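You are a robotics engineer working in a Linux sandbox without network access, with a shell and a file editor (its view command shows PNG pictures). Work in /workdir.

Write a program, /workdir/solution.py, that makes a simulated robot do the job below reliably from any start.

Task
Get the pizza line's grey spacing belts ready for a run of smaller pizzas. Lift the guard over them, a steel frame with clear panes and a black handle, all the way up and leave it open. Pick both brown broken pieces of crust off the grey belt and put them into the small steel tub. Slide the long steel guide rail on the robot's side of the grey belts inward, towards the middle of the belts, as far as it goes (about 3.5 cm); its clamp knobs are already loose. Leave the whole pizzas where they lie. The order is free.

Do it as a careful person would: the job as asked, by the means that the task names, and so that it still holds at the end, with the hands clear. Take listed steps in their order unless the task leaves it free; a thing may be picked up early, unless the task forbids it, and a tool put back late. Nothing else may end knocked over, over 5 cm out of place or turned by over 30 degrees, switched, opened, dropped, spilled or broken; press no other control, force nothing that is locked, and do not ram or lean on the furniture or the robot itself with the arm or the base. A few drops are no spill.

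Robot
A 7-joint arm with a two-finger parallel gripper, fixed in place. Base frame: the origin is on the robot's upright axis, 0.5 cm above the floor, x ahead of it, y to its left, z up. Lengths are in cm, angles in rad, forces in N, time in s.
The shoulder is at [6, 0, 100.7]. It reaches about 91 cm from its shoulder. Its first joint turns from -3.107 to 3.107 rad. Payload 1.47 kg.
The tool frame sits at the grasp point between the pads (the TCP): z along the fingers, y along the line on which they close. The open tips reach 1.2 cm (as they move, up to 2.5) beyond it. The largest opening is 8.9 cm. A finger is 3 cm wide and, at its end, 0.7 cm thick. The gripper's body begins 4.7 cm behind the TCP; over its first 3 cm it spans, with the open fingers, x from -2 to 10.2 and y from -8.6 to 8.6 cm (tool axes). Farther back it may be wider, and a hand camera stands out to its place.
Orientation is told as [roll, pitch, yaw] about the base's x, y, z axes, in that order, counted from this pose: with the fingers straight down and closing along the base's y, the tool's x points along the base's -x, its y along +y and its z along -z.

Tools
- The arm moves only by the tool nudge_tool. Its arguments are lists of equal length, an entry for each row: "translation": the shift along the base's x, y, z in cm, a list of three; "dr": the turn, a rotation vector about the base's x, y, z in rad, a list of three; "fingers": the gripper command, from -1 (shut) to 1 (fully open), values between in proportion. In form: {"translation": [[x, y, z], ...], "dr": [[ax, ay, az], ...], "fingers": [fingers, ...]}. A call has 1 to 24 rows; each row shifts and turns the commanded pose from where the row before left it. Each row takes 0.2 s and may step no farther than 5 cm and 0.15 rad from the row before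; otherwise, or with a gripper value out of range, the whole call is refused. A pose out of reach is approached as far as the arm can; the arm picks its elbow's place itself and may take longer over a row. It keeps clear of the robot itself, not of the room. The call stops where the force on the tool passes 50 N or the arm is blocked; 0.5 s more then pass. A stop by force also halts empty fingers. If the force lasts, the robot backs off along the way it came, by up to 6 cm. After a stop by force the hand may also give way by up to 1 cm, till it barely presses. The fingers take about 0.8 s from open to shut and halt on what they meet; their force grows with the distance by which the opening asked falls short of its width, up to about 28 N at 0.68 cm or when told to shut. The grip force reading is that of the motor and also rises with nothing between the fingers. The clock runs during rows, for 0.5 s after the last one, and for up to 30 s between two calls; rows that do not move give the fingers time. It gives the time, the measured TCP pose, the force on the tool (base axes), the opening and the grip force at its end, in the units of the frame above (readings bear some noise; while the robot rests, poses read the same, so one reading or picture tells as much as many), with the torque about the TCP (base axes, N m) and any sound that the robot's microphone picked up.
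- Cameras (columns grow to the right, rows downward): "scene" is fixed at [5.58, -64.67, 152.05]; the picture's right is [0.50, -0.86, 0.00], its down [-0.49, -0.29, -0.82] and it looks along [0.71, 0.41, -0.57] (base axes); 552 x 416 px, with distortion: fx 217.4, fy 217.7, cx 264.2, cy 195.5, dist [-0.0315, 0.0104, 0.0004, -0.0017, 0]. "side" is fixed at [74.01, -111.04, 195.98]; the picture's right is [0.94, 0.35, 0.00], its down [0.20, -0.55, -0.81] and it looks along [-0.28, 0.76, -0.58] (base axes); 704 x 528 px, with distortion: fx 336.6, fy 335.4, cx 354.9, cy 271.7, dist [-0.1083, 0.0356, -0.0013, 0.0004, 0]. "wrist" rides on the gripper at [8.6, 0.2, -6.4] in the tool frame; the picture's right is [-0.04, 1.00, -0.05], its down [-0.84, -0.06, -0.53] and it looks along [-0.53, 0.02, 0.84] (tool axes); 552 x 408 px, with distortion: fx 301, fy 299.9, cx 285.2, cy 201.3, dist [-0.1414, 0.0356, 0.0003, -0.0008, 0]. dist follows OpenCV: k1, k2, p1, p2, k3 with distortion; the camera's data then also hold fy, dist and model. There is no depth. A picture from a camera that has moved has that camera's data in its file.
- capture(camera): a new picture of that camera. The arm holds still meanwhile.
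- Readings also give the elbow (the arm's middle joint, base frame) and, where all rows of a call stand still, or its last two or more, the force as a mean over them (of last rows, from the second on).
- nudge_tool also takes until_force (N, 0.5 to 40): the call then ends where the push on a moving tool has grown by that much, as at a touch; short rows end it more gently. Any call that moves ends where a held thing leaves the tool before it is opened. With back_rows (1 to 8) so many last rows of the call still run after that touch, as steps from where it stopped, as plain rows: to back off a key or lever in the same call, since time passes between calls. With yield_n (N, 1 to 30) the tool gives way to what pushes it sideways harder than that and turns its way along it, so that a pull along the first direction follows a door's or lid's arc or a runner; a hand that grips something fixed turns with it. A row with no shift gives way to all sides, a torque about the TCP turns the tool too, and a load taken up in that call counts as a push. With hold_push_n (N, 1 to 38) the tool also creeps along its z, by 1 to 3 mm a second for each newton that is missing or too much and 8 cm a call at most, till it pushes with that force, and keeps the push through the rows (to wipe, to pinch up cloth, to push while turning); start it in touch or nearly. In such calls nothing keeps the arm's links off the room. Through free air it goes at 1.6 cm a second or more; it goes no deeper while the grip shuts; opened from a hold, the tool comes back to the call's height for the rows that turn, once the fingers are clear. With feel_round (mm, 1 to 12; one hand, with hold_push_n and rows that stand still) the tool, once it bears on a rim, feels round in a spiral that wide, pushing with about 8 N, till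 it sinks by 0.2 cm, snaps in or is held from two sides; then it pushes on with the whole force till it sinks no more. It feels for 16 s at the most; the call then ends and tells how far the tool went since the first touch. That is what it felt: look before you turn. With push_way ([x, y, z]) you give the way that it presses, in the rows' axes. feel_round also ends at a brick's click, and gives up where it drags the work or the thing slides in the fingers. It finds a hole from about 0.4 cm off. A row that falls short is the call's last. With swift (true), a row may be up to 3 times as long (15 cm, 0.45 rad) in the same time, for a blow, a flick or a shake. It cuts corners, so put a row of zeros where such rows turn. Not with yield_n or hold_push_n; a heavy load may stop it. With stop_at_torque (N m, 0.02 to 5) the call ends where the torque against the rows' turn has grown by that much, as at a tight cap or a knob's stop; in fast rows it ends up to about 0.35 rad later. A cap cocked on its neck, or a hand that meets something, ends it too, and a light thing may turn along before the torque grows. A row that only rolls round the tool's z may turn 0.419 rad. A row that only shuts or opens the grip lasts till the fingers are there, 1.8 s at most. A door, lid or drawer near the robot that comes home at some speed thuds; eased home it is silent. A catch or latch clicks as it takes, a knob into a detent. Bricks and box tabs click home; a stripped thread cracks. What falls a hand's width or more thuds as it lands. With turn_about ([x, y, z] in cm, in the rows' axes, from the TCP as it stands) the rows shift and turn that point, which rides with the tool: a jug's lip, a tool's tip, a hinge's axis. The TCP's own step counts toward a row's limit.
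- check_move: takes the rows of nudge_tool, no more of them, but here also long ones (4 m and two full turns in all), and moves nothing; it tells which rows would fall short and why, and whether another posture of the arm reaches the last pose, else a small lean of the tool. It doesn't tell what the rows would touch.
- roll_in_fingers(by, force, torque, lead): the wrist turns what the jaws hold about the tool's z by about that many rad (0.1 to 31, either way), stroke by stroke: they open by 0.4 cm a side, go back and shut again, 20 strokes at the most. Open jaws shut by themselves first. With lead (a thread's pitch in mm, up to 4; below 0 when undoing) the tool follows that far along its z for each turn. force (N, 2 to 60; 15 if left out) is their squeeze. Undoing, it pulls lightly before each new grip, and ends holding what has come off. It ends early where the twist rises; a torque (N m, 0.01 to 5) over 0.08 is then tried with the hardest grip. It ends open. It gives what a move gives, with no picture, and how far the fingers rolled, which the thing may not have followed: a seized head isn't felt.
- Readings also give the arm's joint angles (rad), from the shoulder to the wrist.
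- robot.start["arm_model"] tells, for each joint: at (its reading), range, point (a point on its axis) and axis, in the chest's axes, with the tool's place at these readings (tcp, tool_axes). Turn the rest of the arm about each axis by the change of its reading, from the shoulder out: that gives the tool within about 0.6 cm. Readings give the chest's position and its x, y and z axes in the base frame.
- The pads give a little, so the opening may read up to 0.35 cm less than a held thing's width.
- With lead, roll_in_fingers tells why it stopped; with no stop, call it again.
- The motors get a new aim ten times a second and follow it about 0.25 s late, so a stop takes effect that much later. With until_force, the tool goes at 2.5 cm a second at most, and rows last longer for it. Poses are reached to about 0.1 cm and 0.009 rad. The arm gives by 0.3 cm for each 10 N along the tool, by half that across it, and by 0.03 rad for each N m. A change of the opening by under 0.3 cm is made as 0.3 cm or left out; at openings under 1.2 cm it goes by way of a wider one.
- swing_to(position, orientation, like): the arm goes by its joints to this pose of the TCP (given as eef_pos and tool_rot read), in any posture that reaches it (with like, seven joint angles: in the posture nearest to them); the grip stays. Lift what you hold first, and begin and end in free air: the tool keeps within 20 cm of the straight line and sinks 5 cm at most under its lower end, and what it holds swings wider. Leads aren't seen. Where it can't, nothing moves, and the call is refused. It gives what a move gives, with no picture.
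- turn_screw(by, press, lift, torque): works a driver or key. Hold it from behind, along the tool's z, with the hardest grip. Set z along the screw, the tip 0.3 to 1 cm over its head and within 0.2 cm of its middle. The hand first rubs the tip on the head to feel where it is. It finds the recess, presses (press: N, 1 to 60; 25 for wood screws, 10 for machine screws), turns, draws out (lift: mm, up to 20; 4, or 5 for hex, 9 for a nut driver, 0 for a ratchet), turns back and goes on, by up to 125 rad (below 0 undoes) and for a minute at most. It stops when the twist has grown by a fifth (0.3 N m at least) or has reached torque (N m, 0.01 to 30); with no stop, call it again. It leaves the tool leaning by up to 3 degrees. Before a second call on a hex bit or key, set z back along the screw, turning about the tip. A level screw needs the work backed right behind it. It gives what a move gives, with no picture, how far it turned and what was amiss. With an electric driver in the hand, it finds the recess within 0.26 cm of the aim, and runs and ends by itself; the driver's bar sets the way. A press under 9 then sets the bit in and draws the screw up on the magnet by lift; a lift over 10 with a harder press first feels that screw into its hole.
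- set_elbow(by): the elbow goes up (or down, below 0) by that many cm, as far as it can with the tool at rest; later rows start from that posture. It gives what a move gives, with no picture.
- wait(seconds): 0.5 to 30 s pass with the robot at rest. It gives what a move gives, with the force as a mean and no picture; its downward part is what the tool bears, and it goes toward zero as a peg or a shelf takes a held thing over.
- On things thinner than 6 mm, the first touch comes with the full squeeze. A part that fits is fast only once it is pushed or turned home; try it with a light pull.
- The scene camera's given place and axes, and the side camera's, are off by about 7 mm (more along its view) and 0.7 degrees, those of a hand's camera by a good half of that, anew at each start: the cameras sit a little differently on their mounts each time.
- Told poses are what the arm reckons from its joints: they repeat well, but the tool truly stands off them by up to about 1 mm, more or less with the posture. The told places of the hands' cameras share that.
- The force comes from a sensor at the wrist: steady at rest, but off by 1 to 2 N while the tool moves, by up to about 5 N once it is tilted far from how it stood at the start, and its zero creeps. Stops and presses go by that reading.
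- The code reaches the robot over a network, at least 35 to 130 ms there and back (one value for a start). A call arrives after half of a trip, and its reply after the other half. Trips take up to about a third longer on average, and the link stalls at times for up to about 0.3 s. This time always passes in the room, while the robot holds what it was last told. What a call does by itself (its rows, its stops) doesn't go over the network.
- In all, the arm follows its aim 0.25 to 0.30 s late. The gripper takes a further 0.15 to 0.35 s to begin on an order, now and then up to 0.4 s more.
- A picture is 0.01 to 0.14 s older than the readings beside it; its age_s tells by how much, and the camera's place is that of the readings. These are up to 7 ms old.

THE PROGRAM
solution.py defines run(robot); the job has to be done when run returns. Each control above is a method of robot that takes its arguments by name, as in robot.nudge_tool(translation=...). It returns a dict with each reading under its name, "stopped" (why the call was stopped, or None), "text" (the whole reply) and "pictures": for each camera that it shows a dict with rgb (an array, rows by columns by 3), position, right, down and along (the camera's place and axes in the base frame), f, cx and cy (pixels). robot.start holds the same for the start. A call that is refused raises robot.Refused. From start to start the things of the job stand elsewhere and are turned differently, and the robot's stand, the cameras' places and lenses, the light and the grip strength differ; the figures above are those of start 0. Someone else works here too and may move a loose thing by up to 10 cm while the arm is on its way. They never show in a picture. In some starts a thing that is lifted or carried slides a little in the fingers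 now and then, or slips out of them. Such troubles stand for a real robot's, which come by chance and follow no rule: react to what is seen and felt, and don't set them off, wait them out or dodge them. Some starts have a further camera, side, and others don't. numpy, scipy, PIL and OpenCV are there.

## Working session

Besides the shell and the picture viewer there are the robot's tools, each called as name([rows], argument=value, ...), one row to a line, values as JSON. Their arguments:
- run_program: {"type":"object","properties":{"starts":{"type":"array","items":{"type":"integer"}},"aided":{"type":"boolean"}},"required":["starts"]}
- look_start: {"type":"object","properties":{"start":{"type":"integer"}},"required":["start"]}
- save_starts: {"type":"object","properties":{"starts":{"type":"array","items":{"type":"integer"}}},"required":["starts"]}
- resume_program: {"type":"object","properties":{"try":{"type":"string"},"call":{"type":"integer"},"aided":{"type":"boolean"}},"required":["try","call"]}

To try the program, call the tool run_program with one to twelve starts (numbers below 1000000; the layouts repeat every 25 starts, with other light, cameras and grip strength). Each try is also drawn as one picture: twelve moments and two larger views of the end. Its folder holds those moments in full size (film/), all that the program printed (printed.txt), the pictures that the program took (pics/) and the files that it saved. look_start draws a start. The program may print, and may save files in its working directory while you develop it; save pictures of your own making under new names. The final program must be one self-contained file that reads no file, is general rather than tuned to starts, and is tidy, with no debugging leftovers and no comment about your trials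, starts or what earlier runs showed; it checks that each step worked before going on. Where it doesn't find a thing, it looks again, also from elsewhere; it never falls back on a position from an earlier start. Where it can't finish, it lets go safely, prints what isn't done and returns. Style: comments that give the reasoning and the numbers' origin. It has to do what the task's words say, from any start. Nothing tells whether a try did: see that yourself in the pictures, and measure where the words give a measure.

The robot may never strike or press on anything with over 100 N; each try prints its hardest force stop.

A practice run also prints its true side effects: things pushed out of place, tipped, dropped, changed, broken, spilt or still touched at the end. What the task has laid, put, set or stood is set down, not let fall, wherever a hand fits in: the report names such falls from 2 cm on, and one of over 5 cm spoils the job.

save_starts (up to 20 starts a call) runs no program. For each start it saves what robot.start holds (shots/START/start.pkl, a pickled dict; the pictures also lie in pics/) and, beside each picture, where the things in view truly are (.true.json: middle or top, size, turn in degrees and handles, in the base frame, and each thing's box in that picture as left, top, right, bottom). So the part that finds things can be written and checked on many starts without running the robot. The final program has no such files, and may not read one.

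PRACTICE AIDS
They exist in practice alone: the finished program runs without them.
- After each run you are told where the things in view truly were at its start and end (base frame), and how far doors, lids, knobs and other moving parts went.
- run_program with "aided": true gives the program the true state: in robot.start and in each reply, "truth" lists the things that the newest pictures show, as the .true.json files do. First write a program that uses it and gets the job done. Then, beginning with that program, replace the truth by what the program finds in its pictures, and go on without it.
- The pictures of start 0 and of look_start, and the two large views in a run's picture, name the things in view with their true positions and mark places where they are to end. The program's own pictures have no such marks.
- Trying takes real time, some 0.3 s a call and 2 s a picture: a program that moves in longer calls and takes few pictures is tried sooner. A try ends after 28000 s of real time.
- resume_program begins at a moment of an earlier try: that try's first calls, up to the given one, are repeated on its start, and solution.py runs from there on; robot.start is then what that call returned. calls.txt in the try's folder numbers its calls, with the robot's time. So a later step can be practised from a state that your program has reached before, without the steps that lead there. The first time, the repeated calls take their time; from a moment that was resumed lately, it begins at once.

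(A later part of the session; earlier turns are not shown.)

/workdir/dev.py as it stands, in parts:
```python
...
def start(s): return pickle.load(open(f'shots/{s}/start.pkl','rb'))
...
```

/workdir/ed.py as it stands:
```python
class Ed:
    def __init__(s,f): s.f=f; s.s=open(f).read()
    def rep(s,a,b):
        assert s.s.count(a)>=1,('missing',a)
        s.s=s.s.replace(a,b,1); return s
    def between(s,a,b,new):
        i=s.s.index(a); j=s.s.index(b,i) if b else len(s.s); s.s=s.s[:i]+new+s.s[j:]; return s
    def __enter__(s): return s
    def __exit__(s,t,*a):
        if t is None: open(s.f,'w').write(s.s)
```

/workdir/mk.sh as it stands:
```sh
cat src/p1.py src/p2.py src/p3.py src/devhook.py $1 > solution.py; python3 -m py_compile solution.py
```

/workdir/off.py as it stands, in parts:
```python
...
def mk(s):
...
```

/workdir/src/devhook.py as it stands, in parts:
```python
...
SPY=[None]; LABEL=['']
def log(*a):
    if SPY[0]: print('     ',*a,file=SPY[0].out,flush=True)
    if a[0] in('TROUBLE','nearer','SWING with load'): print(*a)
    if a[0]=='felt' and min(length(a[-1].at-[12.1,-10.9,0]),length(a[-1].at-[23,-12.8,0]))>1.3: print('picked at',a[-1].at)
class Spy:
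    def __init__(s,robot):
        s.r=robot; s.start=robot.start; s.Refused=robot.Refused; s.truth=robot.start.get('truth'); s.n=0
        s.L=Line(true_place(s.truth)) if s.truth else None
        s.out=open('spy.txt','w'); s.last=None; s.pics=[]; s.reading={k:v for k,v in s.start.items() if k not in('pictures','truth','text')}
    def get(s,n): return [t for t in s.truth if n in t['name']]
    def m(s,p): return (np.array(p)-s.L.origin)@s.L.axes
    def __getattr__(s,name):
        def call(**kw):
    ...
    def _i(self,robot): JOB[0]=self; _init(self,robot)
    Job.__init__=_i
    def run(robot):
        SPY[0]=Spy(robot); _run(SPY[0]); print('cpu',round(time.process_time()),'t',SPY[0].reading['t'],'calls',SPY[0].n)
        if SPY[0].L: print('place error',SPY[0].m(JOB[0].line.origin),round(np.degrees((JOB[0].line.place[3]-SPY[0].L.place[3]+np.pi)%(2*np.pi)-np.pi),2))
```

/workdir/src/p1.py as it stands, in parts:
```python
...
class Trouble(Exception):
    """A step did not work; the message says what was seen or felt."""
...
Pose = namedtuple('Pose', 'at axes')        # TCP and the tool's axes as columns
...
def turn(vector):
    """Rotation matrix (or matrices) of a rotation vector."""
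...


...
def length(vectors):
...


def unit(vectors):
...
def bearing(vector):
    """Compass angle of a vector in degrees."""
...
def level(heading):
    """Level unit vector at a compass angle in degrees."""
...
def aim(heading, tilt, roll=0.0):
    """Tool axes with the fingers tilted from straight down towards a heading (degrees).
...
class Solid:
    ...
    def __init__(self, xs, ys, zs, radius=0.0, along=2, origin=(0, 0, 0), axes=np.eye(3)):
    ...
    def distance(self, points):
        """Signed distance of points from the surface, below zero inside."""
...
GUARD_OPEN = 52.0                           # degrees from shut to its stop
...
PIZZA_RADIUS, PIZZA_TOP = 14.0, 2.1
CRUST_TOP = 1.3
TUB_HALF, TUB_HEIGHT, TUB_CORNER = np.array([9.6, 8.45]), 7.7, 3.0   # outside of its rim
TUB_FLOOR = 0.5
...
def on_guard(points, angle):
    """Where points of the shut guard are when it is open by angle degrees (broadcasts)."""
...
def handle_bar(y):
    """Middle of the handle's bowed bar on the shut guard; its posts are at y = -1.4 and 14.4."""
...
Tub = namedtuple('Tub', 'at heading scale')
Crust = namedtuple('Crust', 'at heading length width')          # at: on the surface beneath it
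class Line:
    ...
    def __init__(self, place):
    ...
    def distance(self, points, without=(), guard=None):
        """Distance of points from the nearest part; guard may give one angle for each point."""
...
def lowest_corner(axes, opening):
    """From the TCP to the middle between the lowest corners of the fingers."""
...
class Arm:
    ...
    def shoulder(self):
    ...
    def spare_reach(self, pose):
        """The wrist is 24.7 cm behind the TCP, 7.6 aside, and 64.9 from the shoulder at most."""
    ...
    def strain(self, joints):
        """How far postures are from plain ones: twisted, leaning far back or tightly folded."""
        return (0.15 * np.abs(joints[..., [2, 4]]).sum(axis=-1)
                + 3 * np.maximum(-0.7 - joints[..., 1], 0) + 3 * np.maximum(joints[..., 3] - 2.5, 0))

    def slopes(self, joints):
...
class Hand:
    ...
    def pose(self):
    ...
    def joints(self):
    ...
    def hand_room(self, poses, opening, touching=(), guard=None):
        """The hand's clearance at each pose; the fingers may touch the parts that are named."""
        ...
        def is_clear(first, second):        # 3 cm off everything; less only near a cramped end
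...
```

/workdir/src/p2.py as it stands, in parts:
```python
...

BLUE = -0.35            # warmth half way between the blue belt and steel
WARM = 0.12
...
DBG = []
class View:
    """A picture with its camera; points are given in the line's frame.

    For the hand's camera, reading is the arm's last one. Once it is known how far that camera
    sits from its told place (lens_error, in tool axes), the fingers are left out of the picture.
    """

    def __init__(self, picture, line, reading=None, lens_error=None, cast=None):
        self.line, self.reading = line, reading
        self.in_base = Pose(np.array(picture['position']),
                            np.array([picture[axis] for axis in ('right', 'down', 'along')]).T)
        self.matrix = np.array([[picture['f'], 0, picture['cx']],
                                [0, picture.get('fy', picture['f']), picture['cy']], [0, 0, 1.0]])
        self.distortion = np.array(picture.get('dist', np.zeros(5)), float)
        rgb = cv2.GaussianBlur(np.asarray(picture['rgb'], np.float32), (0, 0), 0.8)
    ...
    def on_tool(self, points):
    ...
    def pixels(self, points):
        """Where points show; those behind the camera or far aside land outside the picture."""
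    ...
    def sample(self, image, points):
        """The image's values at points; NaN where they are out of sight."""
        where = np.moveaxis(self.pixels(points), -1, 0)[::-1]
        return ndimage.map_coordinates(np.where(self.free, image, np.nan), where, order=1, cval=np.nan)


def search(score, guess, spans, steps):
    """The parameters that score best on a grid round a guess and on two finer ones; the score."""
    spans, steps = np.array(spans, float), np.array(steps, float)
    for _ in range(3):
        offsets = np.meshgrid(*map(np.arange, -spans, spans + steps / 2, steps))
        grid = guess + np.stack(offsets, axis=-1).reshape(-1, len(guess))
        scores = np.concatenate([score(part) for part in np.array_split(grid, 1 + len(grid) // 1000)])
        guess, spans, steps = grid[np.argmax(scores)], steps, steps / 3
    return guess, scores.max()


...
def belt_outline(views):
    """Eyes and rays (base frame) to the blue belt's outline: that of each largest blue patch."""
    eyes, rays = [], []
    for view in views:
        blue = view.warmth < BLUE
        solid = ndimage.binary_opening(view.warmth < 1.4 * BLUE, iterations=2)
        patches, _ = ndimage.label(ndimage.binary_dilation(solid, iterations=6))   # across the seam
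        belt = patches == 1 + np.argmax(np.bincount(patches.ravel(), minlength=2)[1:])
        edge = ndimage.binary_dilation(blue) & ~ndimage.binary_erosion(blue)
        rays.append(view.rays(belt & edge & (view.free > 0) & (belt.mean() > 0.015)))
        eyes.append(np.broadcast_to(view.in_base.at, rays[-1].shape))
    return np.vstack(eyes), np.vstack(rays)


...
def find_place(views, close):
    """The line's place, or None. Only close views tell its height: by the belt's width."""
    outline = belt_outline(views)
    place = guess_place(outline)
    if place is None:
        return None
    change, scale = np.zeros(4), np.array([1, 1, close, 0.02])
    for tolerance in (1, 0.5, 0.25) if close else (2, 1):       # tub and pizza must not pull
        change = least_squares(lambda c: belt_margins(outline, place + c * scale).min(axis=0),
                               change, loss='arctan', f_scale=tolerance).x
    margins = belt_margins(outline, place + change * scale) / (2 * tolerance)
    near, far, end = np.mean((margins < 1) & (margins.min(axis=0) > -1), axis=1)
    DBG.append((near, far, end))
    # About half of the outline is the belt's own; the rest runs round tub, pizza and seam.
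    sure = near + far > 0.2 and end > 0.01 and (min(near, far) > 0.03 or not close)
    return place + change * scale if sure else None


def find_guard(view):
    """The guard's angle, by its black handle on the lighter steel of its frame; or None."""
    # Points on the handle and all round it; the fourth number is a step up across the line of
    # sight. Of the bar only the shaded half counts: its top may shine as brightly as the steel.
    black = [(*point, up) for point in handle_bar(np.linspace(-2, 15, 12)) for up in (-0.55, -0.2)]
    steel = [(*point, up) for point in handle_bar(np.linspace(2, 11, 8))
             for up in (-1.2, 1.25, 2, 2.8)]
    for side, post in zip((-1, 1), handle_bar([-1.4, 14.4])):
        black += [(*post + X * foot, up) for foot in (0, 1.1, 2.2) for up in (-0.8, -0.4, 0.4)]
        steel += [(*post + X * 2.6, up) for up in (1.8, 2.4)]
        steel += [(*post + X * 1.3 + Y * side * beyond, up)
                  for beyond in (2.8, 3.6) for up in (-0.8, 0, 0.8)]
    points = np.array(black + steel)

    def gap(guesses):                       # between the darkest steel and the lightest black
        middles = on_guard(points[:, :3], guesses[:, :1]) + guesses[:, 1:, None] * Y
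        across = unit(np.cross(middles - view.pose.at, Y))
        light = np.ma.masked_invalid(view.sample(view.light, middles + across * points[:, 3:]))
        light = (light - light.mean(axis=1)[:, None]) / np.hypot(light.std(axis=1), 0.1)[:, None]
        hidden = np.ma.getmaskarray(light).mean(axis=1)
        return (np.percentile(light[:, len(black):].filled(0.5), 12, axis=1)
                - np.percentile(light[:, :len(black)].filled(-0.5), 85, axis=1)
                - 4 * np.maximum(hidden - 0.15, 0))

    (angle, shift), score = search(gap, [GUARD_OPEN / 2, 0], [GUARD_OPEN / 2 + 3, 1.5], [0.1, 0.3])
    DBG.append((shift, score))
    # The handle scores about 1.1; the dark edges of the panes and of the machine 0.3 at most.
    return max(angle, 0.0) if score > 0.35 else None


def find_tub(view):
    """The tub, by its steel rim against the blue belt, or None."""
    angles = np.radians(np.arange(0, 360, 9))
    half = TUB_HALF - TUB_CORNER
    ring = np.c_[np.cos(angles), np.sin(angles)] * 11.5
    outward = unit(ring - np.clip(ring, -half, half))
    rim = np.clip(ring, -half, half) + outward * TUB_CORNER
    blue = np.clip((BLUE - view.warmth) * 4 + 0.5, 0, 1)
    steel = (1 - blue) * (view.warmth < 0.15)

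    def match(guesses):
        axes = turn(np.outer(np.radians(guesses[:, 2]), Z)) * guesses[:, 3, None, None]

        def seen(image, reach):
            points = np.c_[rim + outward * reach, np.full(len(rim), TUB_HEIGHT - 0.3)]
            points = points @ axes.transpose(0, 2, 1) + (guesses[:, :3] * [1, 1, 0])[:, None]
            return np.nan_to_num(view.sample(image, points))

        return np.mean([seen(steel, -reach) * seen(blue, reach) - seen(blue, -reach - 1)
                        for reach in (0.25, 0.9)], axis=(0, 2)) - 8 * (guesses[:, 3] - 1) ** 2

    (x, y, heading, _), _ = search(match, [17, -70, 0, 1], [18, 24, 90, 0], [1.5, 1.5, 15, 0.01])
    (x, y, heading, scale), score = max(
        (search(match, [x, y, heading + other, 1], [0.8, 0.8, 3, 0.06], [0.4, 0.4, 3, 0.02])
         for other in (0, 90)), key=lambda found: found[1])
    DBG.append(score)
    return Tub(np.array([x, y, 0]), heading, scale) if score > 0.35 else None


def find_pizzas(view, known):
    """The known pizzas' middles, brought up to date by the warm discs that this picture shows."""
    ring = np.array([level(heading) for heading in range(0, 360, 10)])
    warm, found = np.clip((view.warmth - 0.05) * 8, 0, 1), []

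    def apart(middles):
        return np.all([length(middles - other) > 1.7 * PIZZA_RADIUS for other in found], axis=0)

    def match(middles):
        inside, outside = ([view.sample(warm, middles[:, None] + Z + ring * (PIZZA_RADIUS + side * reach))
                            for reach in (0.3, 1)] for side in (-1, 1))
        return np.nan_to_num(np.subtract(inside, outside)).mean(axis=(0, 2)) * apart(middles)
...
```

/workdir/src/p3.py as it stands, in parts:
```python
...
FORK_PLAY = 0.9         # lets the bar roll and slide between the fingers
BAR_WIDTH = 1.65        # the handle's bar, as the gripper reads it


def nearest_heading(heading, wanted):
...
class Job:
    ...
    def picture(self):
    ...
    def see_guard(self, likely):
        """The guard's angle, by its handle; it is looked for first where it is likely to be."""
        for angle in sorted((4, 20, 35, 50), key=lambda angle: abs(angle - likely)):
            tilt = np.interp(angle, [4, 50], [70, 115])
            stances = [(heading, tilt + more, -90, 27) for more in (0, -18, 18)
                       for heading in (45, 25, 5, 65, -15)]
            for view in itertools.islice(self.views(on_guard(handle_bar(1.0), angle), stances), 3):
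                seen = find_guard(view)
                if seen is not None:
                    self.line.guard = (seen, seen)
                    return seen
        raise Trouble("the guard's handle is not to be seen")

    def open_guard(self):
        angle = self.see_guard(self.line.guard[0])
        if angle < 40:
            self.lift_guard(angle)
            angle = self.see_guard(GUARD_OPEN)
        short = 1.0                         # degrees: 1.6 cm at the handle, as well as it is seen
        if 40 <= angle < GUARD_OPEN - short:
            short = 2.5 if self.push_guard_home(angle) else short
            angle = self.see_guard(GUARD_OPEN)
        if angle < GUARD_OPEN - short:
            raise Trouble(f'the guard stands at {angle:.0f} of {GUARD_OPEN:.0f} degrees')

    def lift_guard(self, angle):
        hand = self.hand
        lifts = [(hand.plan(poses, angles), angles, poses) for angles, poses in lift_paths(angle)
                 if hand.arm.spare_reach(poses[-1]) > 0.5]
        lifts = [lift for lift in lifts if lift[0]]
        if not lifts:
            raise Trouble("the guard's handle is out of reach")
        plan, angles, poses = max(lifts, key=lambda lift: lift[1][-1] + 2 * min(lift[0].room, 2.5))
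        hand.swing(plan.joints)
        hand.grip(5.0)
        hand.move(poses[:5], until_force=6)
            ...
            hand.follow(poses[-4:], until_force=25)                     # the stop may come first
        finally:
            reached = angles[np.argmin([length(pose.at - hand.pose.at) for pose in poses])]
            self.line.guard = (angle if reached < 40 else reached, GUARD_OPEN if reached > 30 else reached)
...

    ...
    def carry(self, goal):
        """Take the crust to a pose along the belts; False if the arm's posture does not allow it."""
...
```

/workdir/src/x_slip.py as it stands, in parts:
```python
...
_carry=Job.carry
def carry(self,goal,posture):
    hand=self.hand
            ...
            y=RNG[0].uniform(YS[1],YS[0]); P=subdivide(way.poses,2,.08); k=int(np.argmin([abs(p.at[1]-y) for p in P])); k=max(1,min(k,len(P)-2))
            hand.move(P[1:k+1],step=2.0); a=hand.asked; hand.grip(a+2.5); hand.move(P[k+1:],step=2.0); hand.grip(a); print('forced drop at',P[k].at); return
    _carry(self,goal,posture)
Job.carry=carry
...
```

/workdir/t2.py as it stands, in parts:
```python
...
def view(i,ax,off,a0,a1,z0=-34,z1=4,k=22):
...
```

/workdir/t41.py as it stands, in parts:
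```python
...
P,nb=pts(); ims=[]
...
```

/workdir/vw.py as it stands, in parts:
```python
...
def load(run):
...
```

```bash
cd /workdir && cat runs/020_start403/printed.txt; grep -n -v "swing_to" runs/020_start403/spy.txt | cut -c1-150 | sed -n 14,75p
```

```text
Trying again: the crust is not between the fingers.
cpu 18 t 183.3 calls 89
25:25 nudge_tool  t54 p[ 30.85  40.09 163.47] F[ 1.8  0.  -0.5] w2.52 g0 q[ 1.3  -0.13  0.03  1.08 -1.18  0.97 -0.76]
28:28 capture {'camera': 'wrist'} guard cpu6
31:31 capture {'camera': 'wrist'} crusts cpu6
33:33 nudge_tool  t70 p[72.97 26.25 97.87] F[ 0.9 -0.6  0.4] w6.45 g0 q[ 0.57  0.47 -0.21  1.67 -0.06  0.36  0.25]
34:34 capture {'camera': 'wrist'} close cpu10
35:35 nudge_tool {'until_force': 3} t73 p[74.24 26.39 93.71] F[ 0.5 -0.8 -0.1] w6.45 g0 q[ 0.55  0.57 -0.2   1.64 -0.05  0.29  0.24]
36:36 nudge_tool {'until_force': 1.5} t76 p[74.24 26.43 92.45] F[ 0.6 -0.4  0.9] w6.45 g0 q[ 0.55  0.59 -0.2   1.65 -0.05  0.26  0.25] STOP stopped in
37:      felt [-0.   -0.    0.51] slide [0. 0. 0.] tilt 38.000000000000014 Crust(at=array([ 12.17, -10.75,  -0.  ]), heading=np.float64(-176.335753812
38:37 nudge_tool  t77 p[74.25 26.4  92.9 ] F[ 0.6 -0.2 -0.3] w6.45 g0 q[ 0.55  0.58 -0.21  1.66 -0.06  0.25  0.26]
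39:38 nudge_tool {'until_force': 5} t78 p[74.25 26.42 92.92] F[ 0.4 -0.4 -0.3] w6.45 g0 q[ 0.55  0.58 -0.21  1.66 -0.06  0.25  0.26]
40:39 nudge_tool  t79 p[74.25 26.41 92.93] F[ 0.4 -0.3 -0.1] w1.60 g0 q[ 0.55  0.58 -0.21  1.66 -0.06  0.25  0.26]
41:40 nudge_tool {'until_force': 10} t82 p[72.71 26.13 98.4 ] F[ 0.4 -0.2 -0.1] w1.60 g0 q[ 0.57  0.46 -0.22  1.68 -0.07  0.35  0.26]
42:41 capture {'camera': 'wrist'} held cpu10
43:      drop 0.06666666666666667 [ 1.48 -1.22  3.25] 24.000000000000053 4.0
44:      carry [ 11.   -16.31   9.5 ]
45:42 nudge_tool  t90 p[70.23 -6.08 98.93] F[ 0.3 -0.4 -0.1] w1.60 g0 q[ 0.62  0.28 -0.73  2.01 -0.36  0.24  0.73]
46:43 nudge_tool  t93 p[ 70.38 -30.15 103.82] F[-0.6  0.  -0.3] w1.60 g0 q[-0.02  0.6  -0.56  1.25  0.2   0.97  0.27]
47:44 capture {'camera': 'wrist'} overtub cpu12
50:47 capture {'camera': 'wrist'} tubcheck cpu12
52:49 capture {'camera': 'wrist'} crusts cpu13
54:51 nudge_tool  t106 p[73.7  22.24 97.86] F[ 0.7 -0.6  0.1] w6.36 g0 q[ 0.58  0.46 -0.29  1.7  -0.07  0.36  0.31]
55:52 capture {'camera': 'wrist'} close cpu15
56:53 nudge_tool {'until_force': 3} t108 p[75.14 22.4  93.71] F[ 0.4 -0.7  0.2] w6.36 g0 q[ 0.56  0.56 -0.27  1.67 -0.05  0.28  0.3 ]
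57:54 nudge_tool {'until_force': 1.5} t111 p[75.2  22.45 92.44] F[ 0.3 -0.7  0.6] w6.40 g0 q[ 0.56  0.58 -0.27  1.67 -0.05  0.26  0.31] STOP stopped i
58:      felt [-0.   -0.    0.49] slide [9.78 2.11 0.  ] tilt 38.000000000000014 Crust(at=array([ 23.25, -12.57,  -0.  ]), heading=np.float64(-153.740
59:55 nudge_tool  t112 p[75.19 22.46 92.87] F[ 0.1 -0.5  0.3] w6.40 g0 q[ 0.56  0.58 -0.27  1.67 -0.05  0.27  0.31]
60:56 nudge_tool {'until_force': 5} t118 p[84.71 23.62 92.83] F[ 0.  -0.4  0.1] w6.36 g0 q[ 0.41  0.94 -0.18  1.03  0.01  0.53  0.24]
61:57 nudge_tool {'until_force': 5} t118 p[85.17 23.7  92.94] F[ 0.3 -0.6  0.2] w6.40 g0 q[ 0.41  0.96 -0.18  0.99  0.01  0.55  0.23]
62:58 nudge_tool  t120 p[85.1  23.68 92.94] F[ 0.6 -0.6  0.4] w1.64 g1 q[ 0.41  0.96 -0.18  1.    0.01  0.54  0.24]
63:59 nudge_tool {'until_force': 10} t126 p[74.38 22.36 96.28] F[ 0.5 -0.9 -0.1] w1.64 g0 q[ 0.57  0.5  -0.28  1.68 -0.07  0.33  0.32]
64:60 nudge_tool {'until_force': 10} t128 p[73.81 22.31 98.41] F[ 0.7 -0.5  0.2] w1.64 g0 q[ 0.58  0.46 -0.28  1.69 -0.09  0.37  0.32]
65:61 capture {'camera': 'wrist'} held cpu15
66:      drop 0.06666666666666667 [ 1.48 -1.22  3.24] 24.000000000000053 4.0
67:      carry [ 11.  -20.    9.5]
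68:62 nudge_tool  t135 p[ 69.91 -10.18 101.96] F[ 0.4 -0.3 -0.1] w1.64 g0 q[ 0.51  0.23 -0.68  1.98 -0.27  0.29  0.56]
69:63 nudge_tool  t137 p[ 70.78 -30.17 103.98] F[-0.4 -0.4  0.3] w1.64 g0 q[-0.03  0.61 -0.56  1.21  0.21  0.99  0.26]
70:64 capture {'camera': 'wrist'} overtub cpu16
71:65 nudge_tool {'until_force': 3} t143 p[ 71.91 -31.57  94.23] F[ 0.  -0.3  0. ] w1.64 g0 q[-0.04  0.73 -0.55  1.32  0.29  0.78  0.23]
72:66 nudge_tool {'until_force': 1.5} t145 p[ 71.88 -31.58  93.37] F[-0.4 -0.5  1. ] w1.64 g1 q[-0.04  0.74 -0.55  1.33  0.29  0.76  0.22] STOP stoppe
73:      let go [0.1  0.01 0.65] 1.64
74:67 capture {'camera': 'wrist'} overtub cpu17
75:68 nudge_tool  t146 p[ 71.89 -31.59  93.36] F[-0.3 -0.5  0. ] w3.97 g0 q[-0.04  0.74 -0.55  1.33  0.29  0.76  0.22]
76:69 nudge_tool  t149 p[ 70.35 -30.17 103.83] F[-0.1 -0.7 -0.4] w3.97 g0 q[-0.    0.61 -0.59  1.24  0.22  0.98  0.26]
79:72 capture {'camera': 'wrist'} tubcheck cpu17
81:74 capture {'camera': 'wrist'} crusts cpu17
82:75 nudge_tool  t156 p[ 58.56  19.26 109.26] F[ 0.7 -0.7  0.2] w0.00 g23 q[ 0.26 -0.21  0.1   2.3   0.06  0.22 -0.05]
85:78 nudge_tool {'until_force': 4} t161 p[56.3  26.07 94.09] F[ 0.  -0.4 -0.2] w0.00 g23 q[ 0.57  0.2  -0.05  1.94 -0.2   0.81  0.74]
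86:79 nudge_tool {'until_force': 2} t166 p[58.72 25.87 94.05] F[-1.1  0.1 -0.3] w0.00 g23 q[ 0.55  0.27 -0.05  1.85 -0.18  0.82  0.71] STOP stopped in
87:80 nudge_tool {'until_force': 16} t171 p[62.03 25.63 94.01] F[-6.3  0.6 -0.4] w0.00 g23 q[ 0.52  0.36 -0.05  1.72 -0.16  0.85  0.65]
88:81 nudge_tool {'until_force': 16} t173 p[62.2  25.57 94.01] F[-3.   0.   0.2] w0.00 g22 q[ 0.52  0.37 -0.05  1.71 -0.16  0.86  0.65] STOP stopped i
89:82 nudge_tool  t174 p[61.24 25.46 94.05] F[-0.6 -0.5  0.1] w0.00 g23 q[ 0.52  0.33 -0.05  1.76 -0.16  0.83  0.66]
90:83 nudge_tool {'until_force': 2} t176 p[62.15 25.37 94.03] F[-0.6 -0.6 -0.1] w0.00 g23 q[ 0.51  0.36 -0.05  1.73 -0.15  0.84  0.65] STOP stopped in
91:      rail 16 3.4623612377084005 -0.10670360026451461
92:84 nudge_tool  t178 p[ 56.3   26.01 100.12] F[-0.4 -0.4  0. ] w0.00 g23 q[ 0.56  0.14 -0.03  1.84 -0.19  0.95  0.72]
97:89 capture {'camera': 'wrist'} guard cpu18
```

```bash
cd /workdir && python3 vw.py held,overtub,tubcheck 6 3 runs/020_start403; ls runs/020_start403; sed -n 40,50p runs/020_start403/calls.txt | cut -c1-250
```

```text
calls.txt
film
film.png
pics
printed.txt
solution.py
spy.txt
views.pkl
40 82.4 s nudge_tool
41 82.5 s capture
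42 89.6 s nudge_tool
43 93.0 s nudge_tool
44 93.1 s capture
45 94.7 s swing_to
46 96.3 s swing_to
47 96.3 s capture
48 99.2 s swing_to
49 99.3 s capture
50 103.1 s swing_to
```

View /workdir/tmp/z.png

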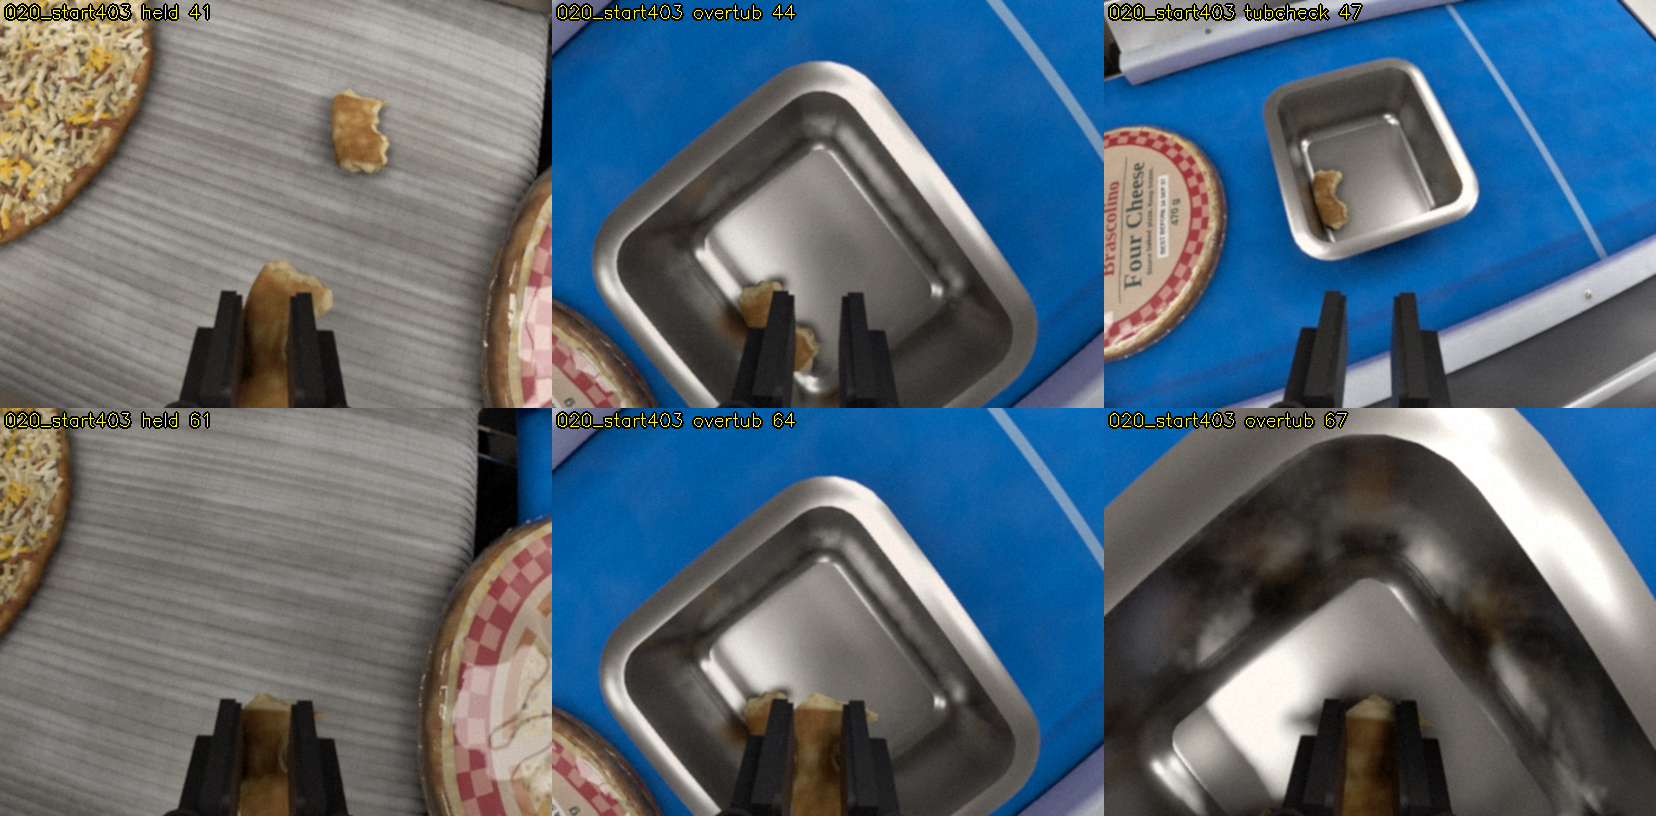

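```bash
cd /workdir && cp -r src src_020 && python3 - <<'EOF'
from ed import Ed
with Ed('src/p2.py') as e:
    e.between('BLUE = -0.35','class View:','''# Colours are told by their warmth: (red - blue) / (red + blue), which is 0 for grey and steel.
BLUE = -0.35            # half way to the blue belt
WARM = 0.12             # half way to a crust's pale broken edge
BROWN = 0.23            # between the print on the wrapped pizza (up to 0.2) and a crust's top (0.3)
MAP_STEP = 0.15         # about a pixel of the hand's camera at its viewing distance
BLUE_NEAR, BLUE_FAR, BLUE_END = -4.9, 38.9, -29.85      # the blue belt's sides (x) and its end (y)
GUIDE_TOP = 3.9                                         # of the white guides along its sides


''')
    e.rep('''    For the hand's camera, reading is the arm's last one. Once it is known how far that camera
    sits from its told place (lens_error, in tool axes), the fingers are left out of the picture.
''','''    For the hand's camera, reading is the arm's last one. Once it is known how far that camera
    sits from its told place (lens_error, in tool axes), the fingers are left out of the picture.
    cast is the camera's colour cast; a close view holds too little grey to tell it.
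''')
    e.rep('''        where = np.moveaxis(self.pixels(points), -1, 0)[::-1]
        return ndimage.map_coordinates(np.where(self.free, image, np.nan), where, order=1, cval=np.nan)
''','''        where = np.moveaxis(self.pixels(points), -1, 0)[::-1]
        image = np.where(self.free, image, np.nan)
        return ndimage.map_coordinates(image, where, order=1, cval=np.nan)
''')
    e.rep('''        scores = np.concatenate([score(part) for part in np.array_split(grid, 1 + len(grid) // 1000)])
''','''        scores = np.concatenate([score(grid[k:k + 1000]) for k in range(0, len(grid), 1000)])
''')
    e.rep('''        patches, _ = ndimage.label(ndimage.binary_dilation(solid, iterations=6))   # across the seam
''','''        patches, _ = ndimage.label(ndimage.binary_dilation(solid, iterations=6))  # across the seam
''')
    e.rep("    DBG.append((near, far, end))\n","")
    e.rep("    DBG.append((shift, score))\n","")
    e.rep("(angle, shift), score = search(gap","(angle, _), score = search(gap")
    e.between('def find_tub(view):','','''def find_tub(view):
    """The tub, by its steel rim against the blue belt, or None."""
    half = TUB_HALF - TUB_CORNER
    ring = np.array([level(heading)[:2] for heading in range(0, 360, 9)]) * 11.5
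    outward = unit(ring - np.clip(ring, -half, half))
    rim = np.clip(ring, -half, half) + outward * TUB_CORNER
    blue = np.clip((BLUE - view.warmth) * 4 + 0.5, 0, 1)
    steel = (1 - blue) * (view.warmth < 0.15)

    def match(guesses):                     # rows of x, y, heading and scale
        axes = turn(np.outer(np.radians(guesses[:, 2]), Z)) * guesses[:, 3, None, None]

        def seen(image, reach):
            points = np.c_[rim + outward * reach, np.full(len(rim), TUB_HEIGHT - 0.3)]
            points = points @ axes.transpose(0, 2, 1) + (guesses[:, :3] * [1, 1, 0])[:, None]
            return np.nan_to_num(view.sample(image, points))

        return np.mean([seen(steel, -reach) * seen(blue, reach) - seen(blue, -reach - 1)
                        for reach in (0.25, 0.9)], axis=(0, 2)) - 8 * (guesses[:, 3] - 1) ** 2

    (x, y, heading, _), _ = search(match, [17, -70, 0, 1], [18, 24, 90, 0], [1.5, 1.5, 15, 0.01])
    (x, y, heading, scale), score = max(    # it is nearly square, so try it both ways round
        (search(match, [x, y, heading + other, 1], [0.8, 0.8, 3, 0.06], [0.4, 0.4, 3, 0.02])
         for other in (0, 90)), key=lambda found: found[1])
    return Tub(np.array([x, y, 0]), heading, scale) if score > 0.35 else None   # a third of the rim


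def find_pizzas(view, known):
    """The known pizzas' middles, brought up to date by the warm discs that this picture shows."""
    ring = np.array([level(heading) for heading in range(0, 360, 10)])
    warm, found = np.clip((view.warmth - 0.05) * 8, 0, 1), []

    def apart(middles):
        return np.all([length(middles - other) > 1.7 * PIZZA_RADIUS for other in found], axis=0)

    def match(middles):
        def seen(reach):
            return view.sample(warm, middles[:, None] + Z + ring * (PIZZA_RADIUS + reach))
        steps = np.nan_to_num([seen(-reach) - seen(reach) for reach in (0.3, 1)])
        return steps.mean(axis=(0, 2)) * apart(middles)

    while True:
        middle, score = search(match, [18, -15, 0], [12, 45, 0], [1, 1, 1e-3])
        if score < 0.25:                    # less than a quarter of a circle does not place it
            return found + [old for old in known if apart(old)]
        found.append(middle)


def map_points(xs, ys, z):
    """A level grid of points."""
    grid = np.meshgrid(np.arange(*xs, MAP_STEP), np.arange(*ys, MAP_STEP), z)
    return np.concatenate(grid, axis=-1)


def find_crusts(view):
    """The crusts in plain sight outside the tub: small brown patches on a map of the belts."""
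    line, eye, crusts = view.line, view.pose.at, []
    points = map_points((BLUE_NEAR, BLUE_FAR), (-95, 40), CRUST_TOP / 2)
    raised = points + (eye - points) * PIZZA_TOP / (eye[2] - CRUST_TOP / 2)     # if on a pizza
    warmth, redness = view.sample(view.warmth, points), view.sample(view.redness, points)

    def from_pizza(spots):
        return np.min([length((spots - middle)[..., :2]) for middle in line.pizzas]
                      + [np.full(spots.shape[:-1], np.inf)], axis=0) - PIZZA_RADIUS

    brown = (warmth > BROWN) & (np.abs(redness - 0.4 * warmth) < 0.22 * warmth)  # not red or yellow
    # Against a belt the pale broken edges show as well; against a pizza's label only the brown.
    clear = np.minimum(from_pizza(points), from_pizza(raised)) > 0.3
    mask = np.where(clear, warmth > WARM, brown)
    # Only the wrapped pizza lies under the way to the tub; the bare one is brown by itself.
    mask &= clear | (points[..., 1] < -12)
    if line.tub:
        mask &= length(points - line.tub.at) > TUB_HALF[1] - 1
    mask = cv2.morphologyEx(np.uint8(mask), cv2.MORPH_CLOSE, np.ones((2, 2)))
    disc = cv2.getStructuringElement(cv2.MORPH_ELLIPSE, (9, 9))     # 1.4 cm: drops rims and cables
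    patches, count = ndimage.label(cv2.morphologyEx(mask, cv2.MORPH_OPEN, disc))
    for patch in (patches == k + 1 for k in range(count)):
        on_pizza = from_pizza(raised[patch].mean(axis=0)) < 0
        spots = (raised if on_pizza else points)[patch]
        middle = spots.mean(axis=0)
        spread, ways = np.linalg.eigh(np.cov(spots[:, :2].T))
        width, long = np.sqrt(12 * spread) + 0.5 * on_pizza         # sides of a like rectangle
        hidden = np.isnan(warmth[cv2.dilate(np.uint8(patch), disc) > patch]).mean()
        sight = np.linspace(middle, eye, 60)[:-5]
        # A crust is about 5 by 3 cm. One that is partly covered would be placed wrongly.
        if (1.7 < width < 4.5 and 3.2 < long < 9 and brown[patch].mean() > 0.4 and hidden < 0.25
                and line.distance(sight, ('belts', 'crust', 'pizza')).min() > 0.4):
            crusts.append(Crust(middle - Z * CRUST_TOP / 2, bearing(ways[:, 1]), long, width))
    return crusts


def shows_crust(view, points):
    """For each point, whether it is warmer than black pads or steel that mirrors a crust."""
    return view.sample(view.warmth, points) > 1.5 * WARM


def holds_crust(view):
    """Whether the gap between the pads, at the corner that pinches, is filled with crust."""
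    corner = lowest_corner(np.eye(3), view.reading['gripper_width'])
    gap = np.array([(x, 0, -z) for x in np.arange(0.1, 1.6, 0.2) for z in (0.2, 0.6, 1)])
    return shows_crust(view, view.on_tool(corner + gap)).mean() > 0.4


def crust_area(view):
    """Square centimetres of the tub's floor that are covered with crust; its walls only mirror."""
    tub = view.line.tub
    a, b = TUB_HALF * tub.scale - 2.6
    floor = map_points((-a, a), (-b, b), TUB_FLOOR + CRUST_TOP / 2)
    covered = shows_crust(view, tub.at + floor @ turn(Z * np.radians(tub.heading)).T)
    return covered.sum() * MAP_STEP ** 2
''')
import re
s=open('src/p3.py').read()
s=re.sub(r"\n *log\(.*\)(?=\n)","",s); open('src/p3.py','w').write(s)
EOF
grep -n "log(" src/p3.py; grep -n DBG src/p?.py; cat src/p1.py src/p2.py src/p3.py | awk 'length>100{print NR": "length": "$0}'
```

```text
321: 101:                 + 3 * np.maximum(-0.7 - joints[..., 1], 0) + 3 * np.maximum(joints[..., 3] - 2.5, 0))
517: 101:             k = next(n for n in range(len(way) - 1, k, -1) if n == k + 1 or is_clear(way[k], way[n]))
1145: 107:             self.line.guard = (angle if reached < 40 else reached, GUARD_OPEN if reached > 30 else reached)
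1267: 101:         """Take the crust to a pose along the belts; False if the arm's posture does not allow it."""
1323: 101:         self.laid.append(hand.pose.at + hand.pose.axes @ hand.load[:, :3].mean(axis=0) - line.tub.at)
```

```bash
cd /workdir && python3 - <<'EOF'
from ed import Ed
with Ed('src/p1.py') as e:
    e.rep('''        return (0.15 * np.abs(joints[..., [2, 4]]).sum(axis=-1)
                + 3 * np.maximum(-0.7 - joints[..., 1], 0) + 3 * np.maximum(joints[..., 3] - 2.5, 0))
''','''        leaning, folded = np.maximum(-0.7 - joints[..., 1], 0), np.maximum(joints[..., 3] - 2.5, 0)
        return 0.15 * np.abs(joints[..., [2, 4]]).sum(axis=-1) + 3 * (leaning + folded)
''')
    e.rep('''            k = next(n for n in range(len(way) - 1, k, -1) if n == k + 1 or is_clear(way[k], way[n]))
''','''            k = next((n for n in range(len(way) - 1, k + 1, -1) if is_clear(way[k], way[n])), k + 1)
''')
with Ed('src/p3.py') as e:
    e.rep('''        finally:
''','''        finally:                            # the guard stays where it is left, or rises on its own
''')
    e.rep("self.line.guard = (angle if reached < 40 else reached, GUARD_OPEN if reached > 30 else reached)","self.line.guard = (angle, reached) if reached < GUARD_HIGH else (reached, GUARD_OPEN)")
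    e.rep("        if angle < 40:\n","        if angle < GUARD_HIGH:\n")
    e.rep("if 40 <= angle < GUARD_OPEN - short","if GUARD_HIGH <= angle < GUARD_OPEN - short")
    e.rep("BAR_WIDTH = 1.65        # the handle's bar, as the gripper reads it\n","BAR_WIDTH = 1.65        # the handle's bar, as the gripper reads it\nGUARD_HIGH = 40         # degrees from which the hand can get beneath the handle to push it\n")
    e.rep('''"""Take the crust to a pose along the belts; False if the arm's posture does not allow it."""''','''"""Take the crust to a pose along the belts; False if the arm's posture forbids it."""''')
    e.rep('''        self.laid.append(hand.pose.at + hand.pose.axes @ hand.load[:, :3].mean(axis=0) - line.tub.at)
''','''        middle = hand.pose.at + hand.pose.axes @ hand.load[:, :3].mean(axis=0)
        self.laid.append(middle - line.tub.at)
''')
    e.rep('''                    return seen
        raise Trouble("the guard's''','''                    return seen
            self.line.guard = (0.0, GUARD_OPEN)     # keep clear of all that it sweeps
        raise Trouble("the guard's''')
with Ed('src/devhook.py') as e:
    e.between("def log(*a):","class Spy:",'''def log(*a,show=False):
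    if SPY[0]: print('     ',*a,file=SPY[0].out,flush=True)
    if show and SPY[0]: print(*a)
''')
    e.rep("    Job.__init__=_i\n",'''    Job.__init__=_i
    def _t(self,*a): Exception.__init__(self,*a); log('TROUBLE',SPY[0] and SPY[0].n,*a,show=True)
    Trouble.__init__=_t
    _pick=Job.pick
    def _p(self,c,poses):
        log('picked at',c.at,round(c.heading),round(c.length,1),round(c.width,1),show=min(length(c.at-[12.1,-10.9,0]),length(c.at-[23,-12.8,0]))>1.3); return _pick(self,c,poses)
    Job.pick=_p
    _near=Job.set_down_nearer
    def _n(self): r=_near(self); log('nearer',r,show=True); return r
    Job.set_down_nearer=_n
    _fg=find_guard
    def find_guard(v): a=_fg(v); log('guard seen',a,show=a is None); return a
    _rail=Job.slide_rail
    def _r(self): _rail(self); log('rail',self.line.rail)
    Job.slide_rail=_r
''')
with Ed('src/x_slip.py') as e:
    e.rep("def carry(self,goal,posture):","def carry(self,goal):")
    e.rep("print('forced drop at',P[k].at); return","print('forced drop at',P[k].at); return True")
    e.rep("    _carry(self,goal,posture)","    return _carry(self,goal)")
EOF
sh mk.sh; cat fake.py | head -60; cat off.py | head -30
```

```text
# kinematic stand-in for robot and vision, to look for dead ends in the crust logic
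import off,sys,itertools,io,contextlib
from off import *
from multiprocessing import Pool
class Fake:
    class Refused(Exception): pass
    def __init__(s,n):
        s.line,s.h=mk(n); s.line.guard=(52,52); s.start=dict(start(n)); s.r=dict(s.start); s.held=None; s.intub=0; s.maxz=0; s.minx=99
    def ret(s,q,w=None,stopped=None):
        at,ax,_,_=s.h.arm.forward(q[None]); P=s.line.to_base(Pose(at[0],ax[0]))
        s.r=dict(s.r,eef_pos=P.at,tool_rot=Rotation.from_matrix(P.axes@FINGERS_DOWN).as_euler('xyz'),stopped=stopped); s.r['joint angles']=q
        if w is not None: s.r['gripper_width']=w
        if s.held: s.maxz=max(s.maxz,at[0,2]); s.minx=min(s.minx,at[0,0])
        s.h.reading=s.r; return s.r
    def swing_to(s,like,**k): return s.ret(np.array(like))
    def ground(s,p): return PIZZA_TOP if any(length((p-m)[:2])<14 for m in s.line.pizzas) else TUB_FLOOR if length((p-s.line.tub.at)[:2])<7 else 0
    def nudge_tool(s,translation,dr,fingers,until_force=None):
        P=s.line.to_base(s.h.pose); q=s.h.joints[None]; w=4.45*(fingers[-1]+1); w0=s.r['gripper_width']; stop=None
        for t,r in zip(translation,dr):
            P=Pose(P.at+t,turn(r)@P.axes); L=s.line.from_base(P); q,ok=s.h.arm.solve(q,L,10); tip=L.at+lowest_corner(L.axes,w)
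            if until_force and tip[2]<s.ground(tip) and t[2]<-.05: stop='touch'; break
        if w<w0-.2:
            c=[c for c in s.crusts if length((c.at-tip)[:2])<3.2]
            if c: s.held=c[0]; s.rel=c[0].heading-bearing(L.axes[:,0]); s.crusts=[k for k in s.crusts if k is not c[0]]
        if w>w0+.2 and s.held:
            if s.ground(tip)==TUB_FLOOR: s.intub+=1
            else: s.crusts.append(s.held._replace(at=np.r_[tip[:2],s.ground(tip)],heading=s.rel+bearing(L.axes[:,0])))
            s.held=None
        return s.ret(q[0],w,stop)
    def capture(s,camera):
        p=s.start['pictures']['wrist']; T0,T=tool_pose(s.start),tool_pose(s.r); R=T.axes@T0.axes.T
        return dict(pictures=dict(wrist=dict(p,position=T.at+R@(np.array(p['position'])-T0.at),**{k:R@p[k] for k in('right','down','along')})))
C0=[Crust(np.array([12.1,-10.9,0]),5,6.6,2.8),Crust(np.array([23,-12.8,0]),25,4.9,3)]
def trial(n,crusts=C0,tub=(0,0)):
    f=Fake(n); f.line.tub=f.line.tub._replace(at=f.line.tub.at+[*tub,0]); f.crusts=[c._replace(at=np.r_[c.at[:2],f.ground(c.at)]) for c in crusts]; out=[]
    vis=lambda v,P:~np.isnan(v.sample(v.light,P))
    ring=np.array([level(a) for a in range(0,360,30)])
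    off.find_lens_error=lambda v:np.zeros(3); off.find_pizzas=lambda v,k:k
    off.find_tub=lambda v:f.line.tub if vis(v,f.line.tub.at+ring*10+Z*7.5).mean()>.5 else None
    off.find_crusts=lambda v:[c for c in f.crusts if vis(v,c.at+ring*2).all() and v.line.distance(np.linspace(c.at+Z*.65,v.pose.at,60)[:-5],('belts','crust','pizza')).min()>.4]
    off.holds_crust=lambda v:f.held is not None; off.crust_area=lambda v:14*f.intub
    off.log=lambda *a:out.append({'felt':lambda:'pick%.0f'%a[5],'let go':lambda:'|','drop':lambda:'drop%.0f'%a[3],'carry':lambda:'NOCARRY' if a[1] is None else 'carry%.0f,%.0f'%(a[1][0],a[1][2])}.get(a[0],lambda:' '.join(map(str,a)))())
    job=Job(f); job.line.move_to(f.line.place); job.line.guard=(52,52); job.line.pizzas=f.line.pizzas; job.line.tub=f.line.tub; t=time.process_time()
    f.ret(job.hand.plan([Pose(np.array([-12.,-30,35]),aim(0,45))]).joints); job.hand.reading=f.r; job.hand.aimed=tool_pose(f.r)
    b=io.StringIO()
    with contextlib.redirect_stdout(b): tr=job.attempt(job.clear_crusts,1)
    return '%s %2d z%.0f x%.0f %.0fs '%('ok  ' if f.intub==len(crusts) else 'FAIL',n,f.maxz,f.minx,time.process_time()-t)+' '.join(out)+' '+' '.join(sorted(set(b.getvalue().replace('Trying again','!').split('\n'))))
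if __name__=='__main__':
    with Pool(2) as p: print('\n'.join(p.map(trial,range(25))))
from dev import start,things
import types
exec(''.join(open('src/%s.py'%n).read() for n in ('p1','p2','p3','devhook')))
def mk(s):
    d=start(s); line=Line(true_place(things(s))); hand=Hand(types.SimpleNamespace(start=d),line)
    T=things(s); m=lambda p:(np.array(p)-line.origin)@line.axes
    t=[t for t in T if 'tub' in t['name']][0]
    line.tub=Tub(m(t['centre'])*[1,1,0],t['yaw']-np.degrees(line.place[3]),t['size'][0]/19.2)
    line.pizzas=[np.array([17.,-37,0]),np.array([19.,15,0])]
    a=[t for t in T if 'guard' in t['name']][0]['now']; line.guard=(a,a)
    return line,hand
```

```bash
cd /workdir && cat > t48.py <<'EOF'
from off import *
from multiprocessing import Pool
def one(n):
    line,hand=mk(n); d=start(n); view=View(d['pictures']['wrist'],line,d); tool=hand.pose
    lens=tool.axes.T@(view.pose.at-tool.at); sight=tool.axes.T@view.pose.axes[:,2]; out=[]
    for rng,angs in (((0,15),(4,)),((48,52),(50,)),((0,52),(4,20,35,50))):
        line.guard=rng; c=[]
        for angle in angs:
            tilt=np.interp(angle,[4,50],[70,115]); ok=[]
            for more in (0,-18,18):
                for h in (45,25,5,65,-15):
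                    axes=aim(h,tilt+more,-90); pose=Pose(on_guard(handle_bar(1.0),angle)-axes@(lens+sight*27),axes)
                    if hand.arm.spare_reach(pose)<1 or hand.hand_room([pose],2.5)[0]<3: continue
                    plan=hand.plan([pose])
                    if plan is None or plan.room<3 or hand.arm.strain(plan.joints)>.4: continue
                    ok.append((h,more))
            c.append(len(ok) if len(angs)>1 else (len(ok),ok[:1]))
        out.append(c)
    return '%2d %s %s'%(n,hand.arm.shoulder().round(),out)
with Pool(2) as p: print('\n'.join(p.map(one,range(25))))
EOF
OMP_NUM_THREADS=1 python3 t48.py
```

```text
 0 [-60. -45.  11.] [[(10, [(25, 0)])], [(11, [(45, 0)])], [10, 9, 9, 11]]
 1 [-56. -46.  10.] [[(7, [(5, 0)])], [(12, [(45, 0)])], [7, 9, 8, 12]]
 2 [-54. -41.  11.] [[(7, [(5, 0)])], [(12, [(45, 0)])], [7, 8, 8, 11]]
 3 [-54. -44.  10.] [[(9, [(25, 0)])], [(6, [(65, 0)])], [9, 8, 2, 6]]
 4 [-52. -45.  11.] [[(9, [(25, 0)])], [(6, [(65, 0)])], [10, 6, 3, 4]]
 5 [-52. -48.  10.] [[(9, [(25, 0)])], [(6, [(65, 0)])], [8, 7, 3, 6]]
 6 [-58. -44.  11.] [[(8, [(25, 0)])], [(12, [(45, 0)])], [7, 11, 8, 11]]
 7 [-51. -39.  11.] [[(6, [(5, 0)])], [(12, [(45, 0)])], [6, 9, 8, 11]]
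 8 [-61. -39.  10.] [[(6, [(5, 0)])], [(12, [(45, 0)])], [6, 8, 9, 11]]
 9 [-54. -43.  11.] [[(8, [(25, 0)])], [(12, [(45, 0)])], [8, 9, 9, 10]]
10 [-57. -44.  10.] [[(9, [(25, 0)])], [(11, [(45, 0)])], [10, 9, 10, 9]]
11 [-53. -40.  10.] [[(6, [(5, 0)])], [(13, [(25, 0)])], [6, 8, 7, 8]]
12 [-49. -40.  10.] [[(7, [(5, 0)])], [(12, [(45, 0)])], [7, 9, 8, 10]]
13 [-54. -33.  11.] [[(7, [(5, 0)])], [(12, [(25, 0)])], [7, 7, 6, 9]]
14 [-55. -40.  10.] [[(7, [(5, 0)])], [(11, [(45, 0)])], [7, 8, 9, 11]]
15 [-59. -29.  11.] [[(4, [(-15, 0)])], [(11, [(5, 0)])], [4, 6, 6, 7]]
16 [-54. -46.  10.] [[(8, [(25, 0)])], [(11, [(45, 0)])], [8, 10, 10, 11]]
17 [-56. -42.  11.] [[(8, [(25, 0)])], [(12, [(45, 0)])], [8, 8, 9, 11]]
18 [-52. -51.  12.] [[(9, [(5, 0)])], [(4, [(65, 0)])], [8, 3, 0, 4]]
19 [-44. -23.  11.] [[(4, [(-15, 0)])], [(3, [(-15, 0)])], [3, 6, 1, 2]]
20 [-53. -40.  11.] [[(6, [(5, 0)])], [(12, [(25, 0)])], [6, 8, 9, 9]]
21 [-51. -40.  11.] [[(7, [(5, 0)])], [(12, [(45, 0)])], [6, 9, 8, 11]]
22 [-60. -40.  11.] [[(7, [(5, 0)])], [(13, [(45, 0)])], [7, 7, 9, 9]]
23 [-53. -44.  11.] [[(8, [(5, 0)])], [(12, [(45, 0)])], [8, 9, 10, 10]]
24 [-55. -44.  10.] [[(7, [(5, 0)])], [(5, [(65, 0)])], [7, 4, 1, 2]]
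```

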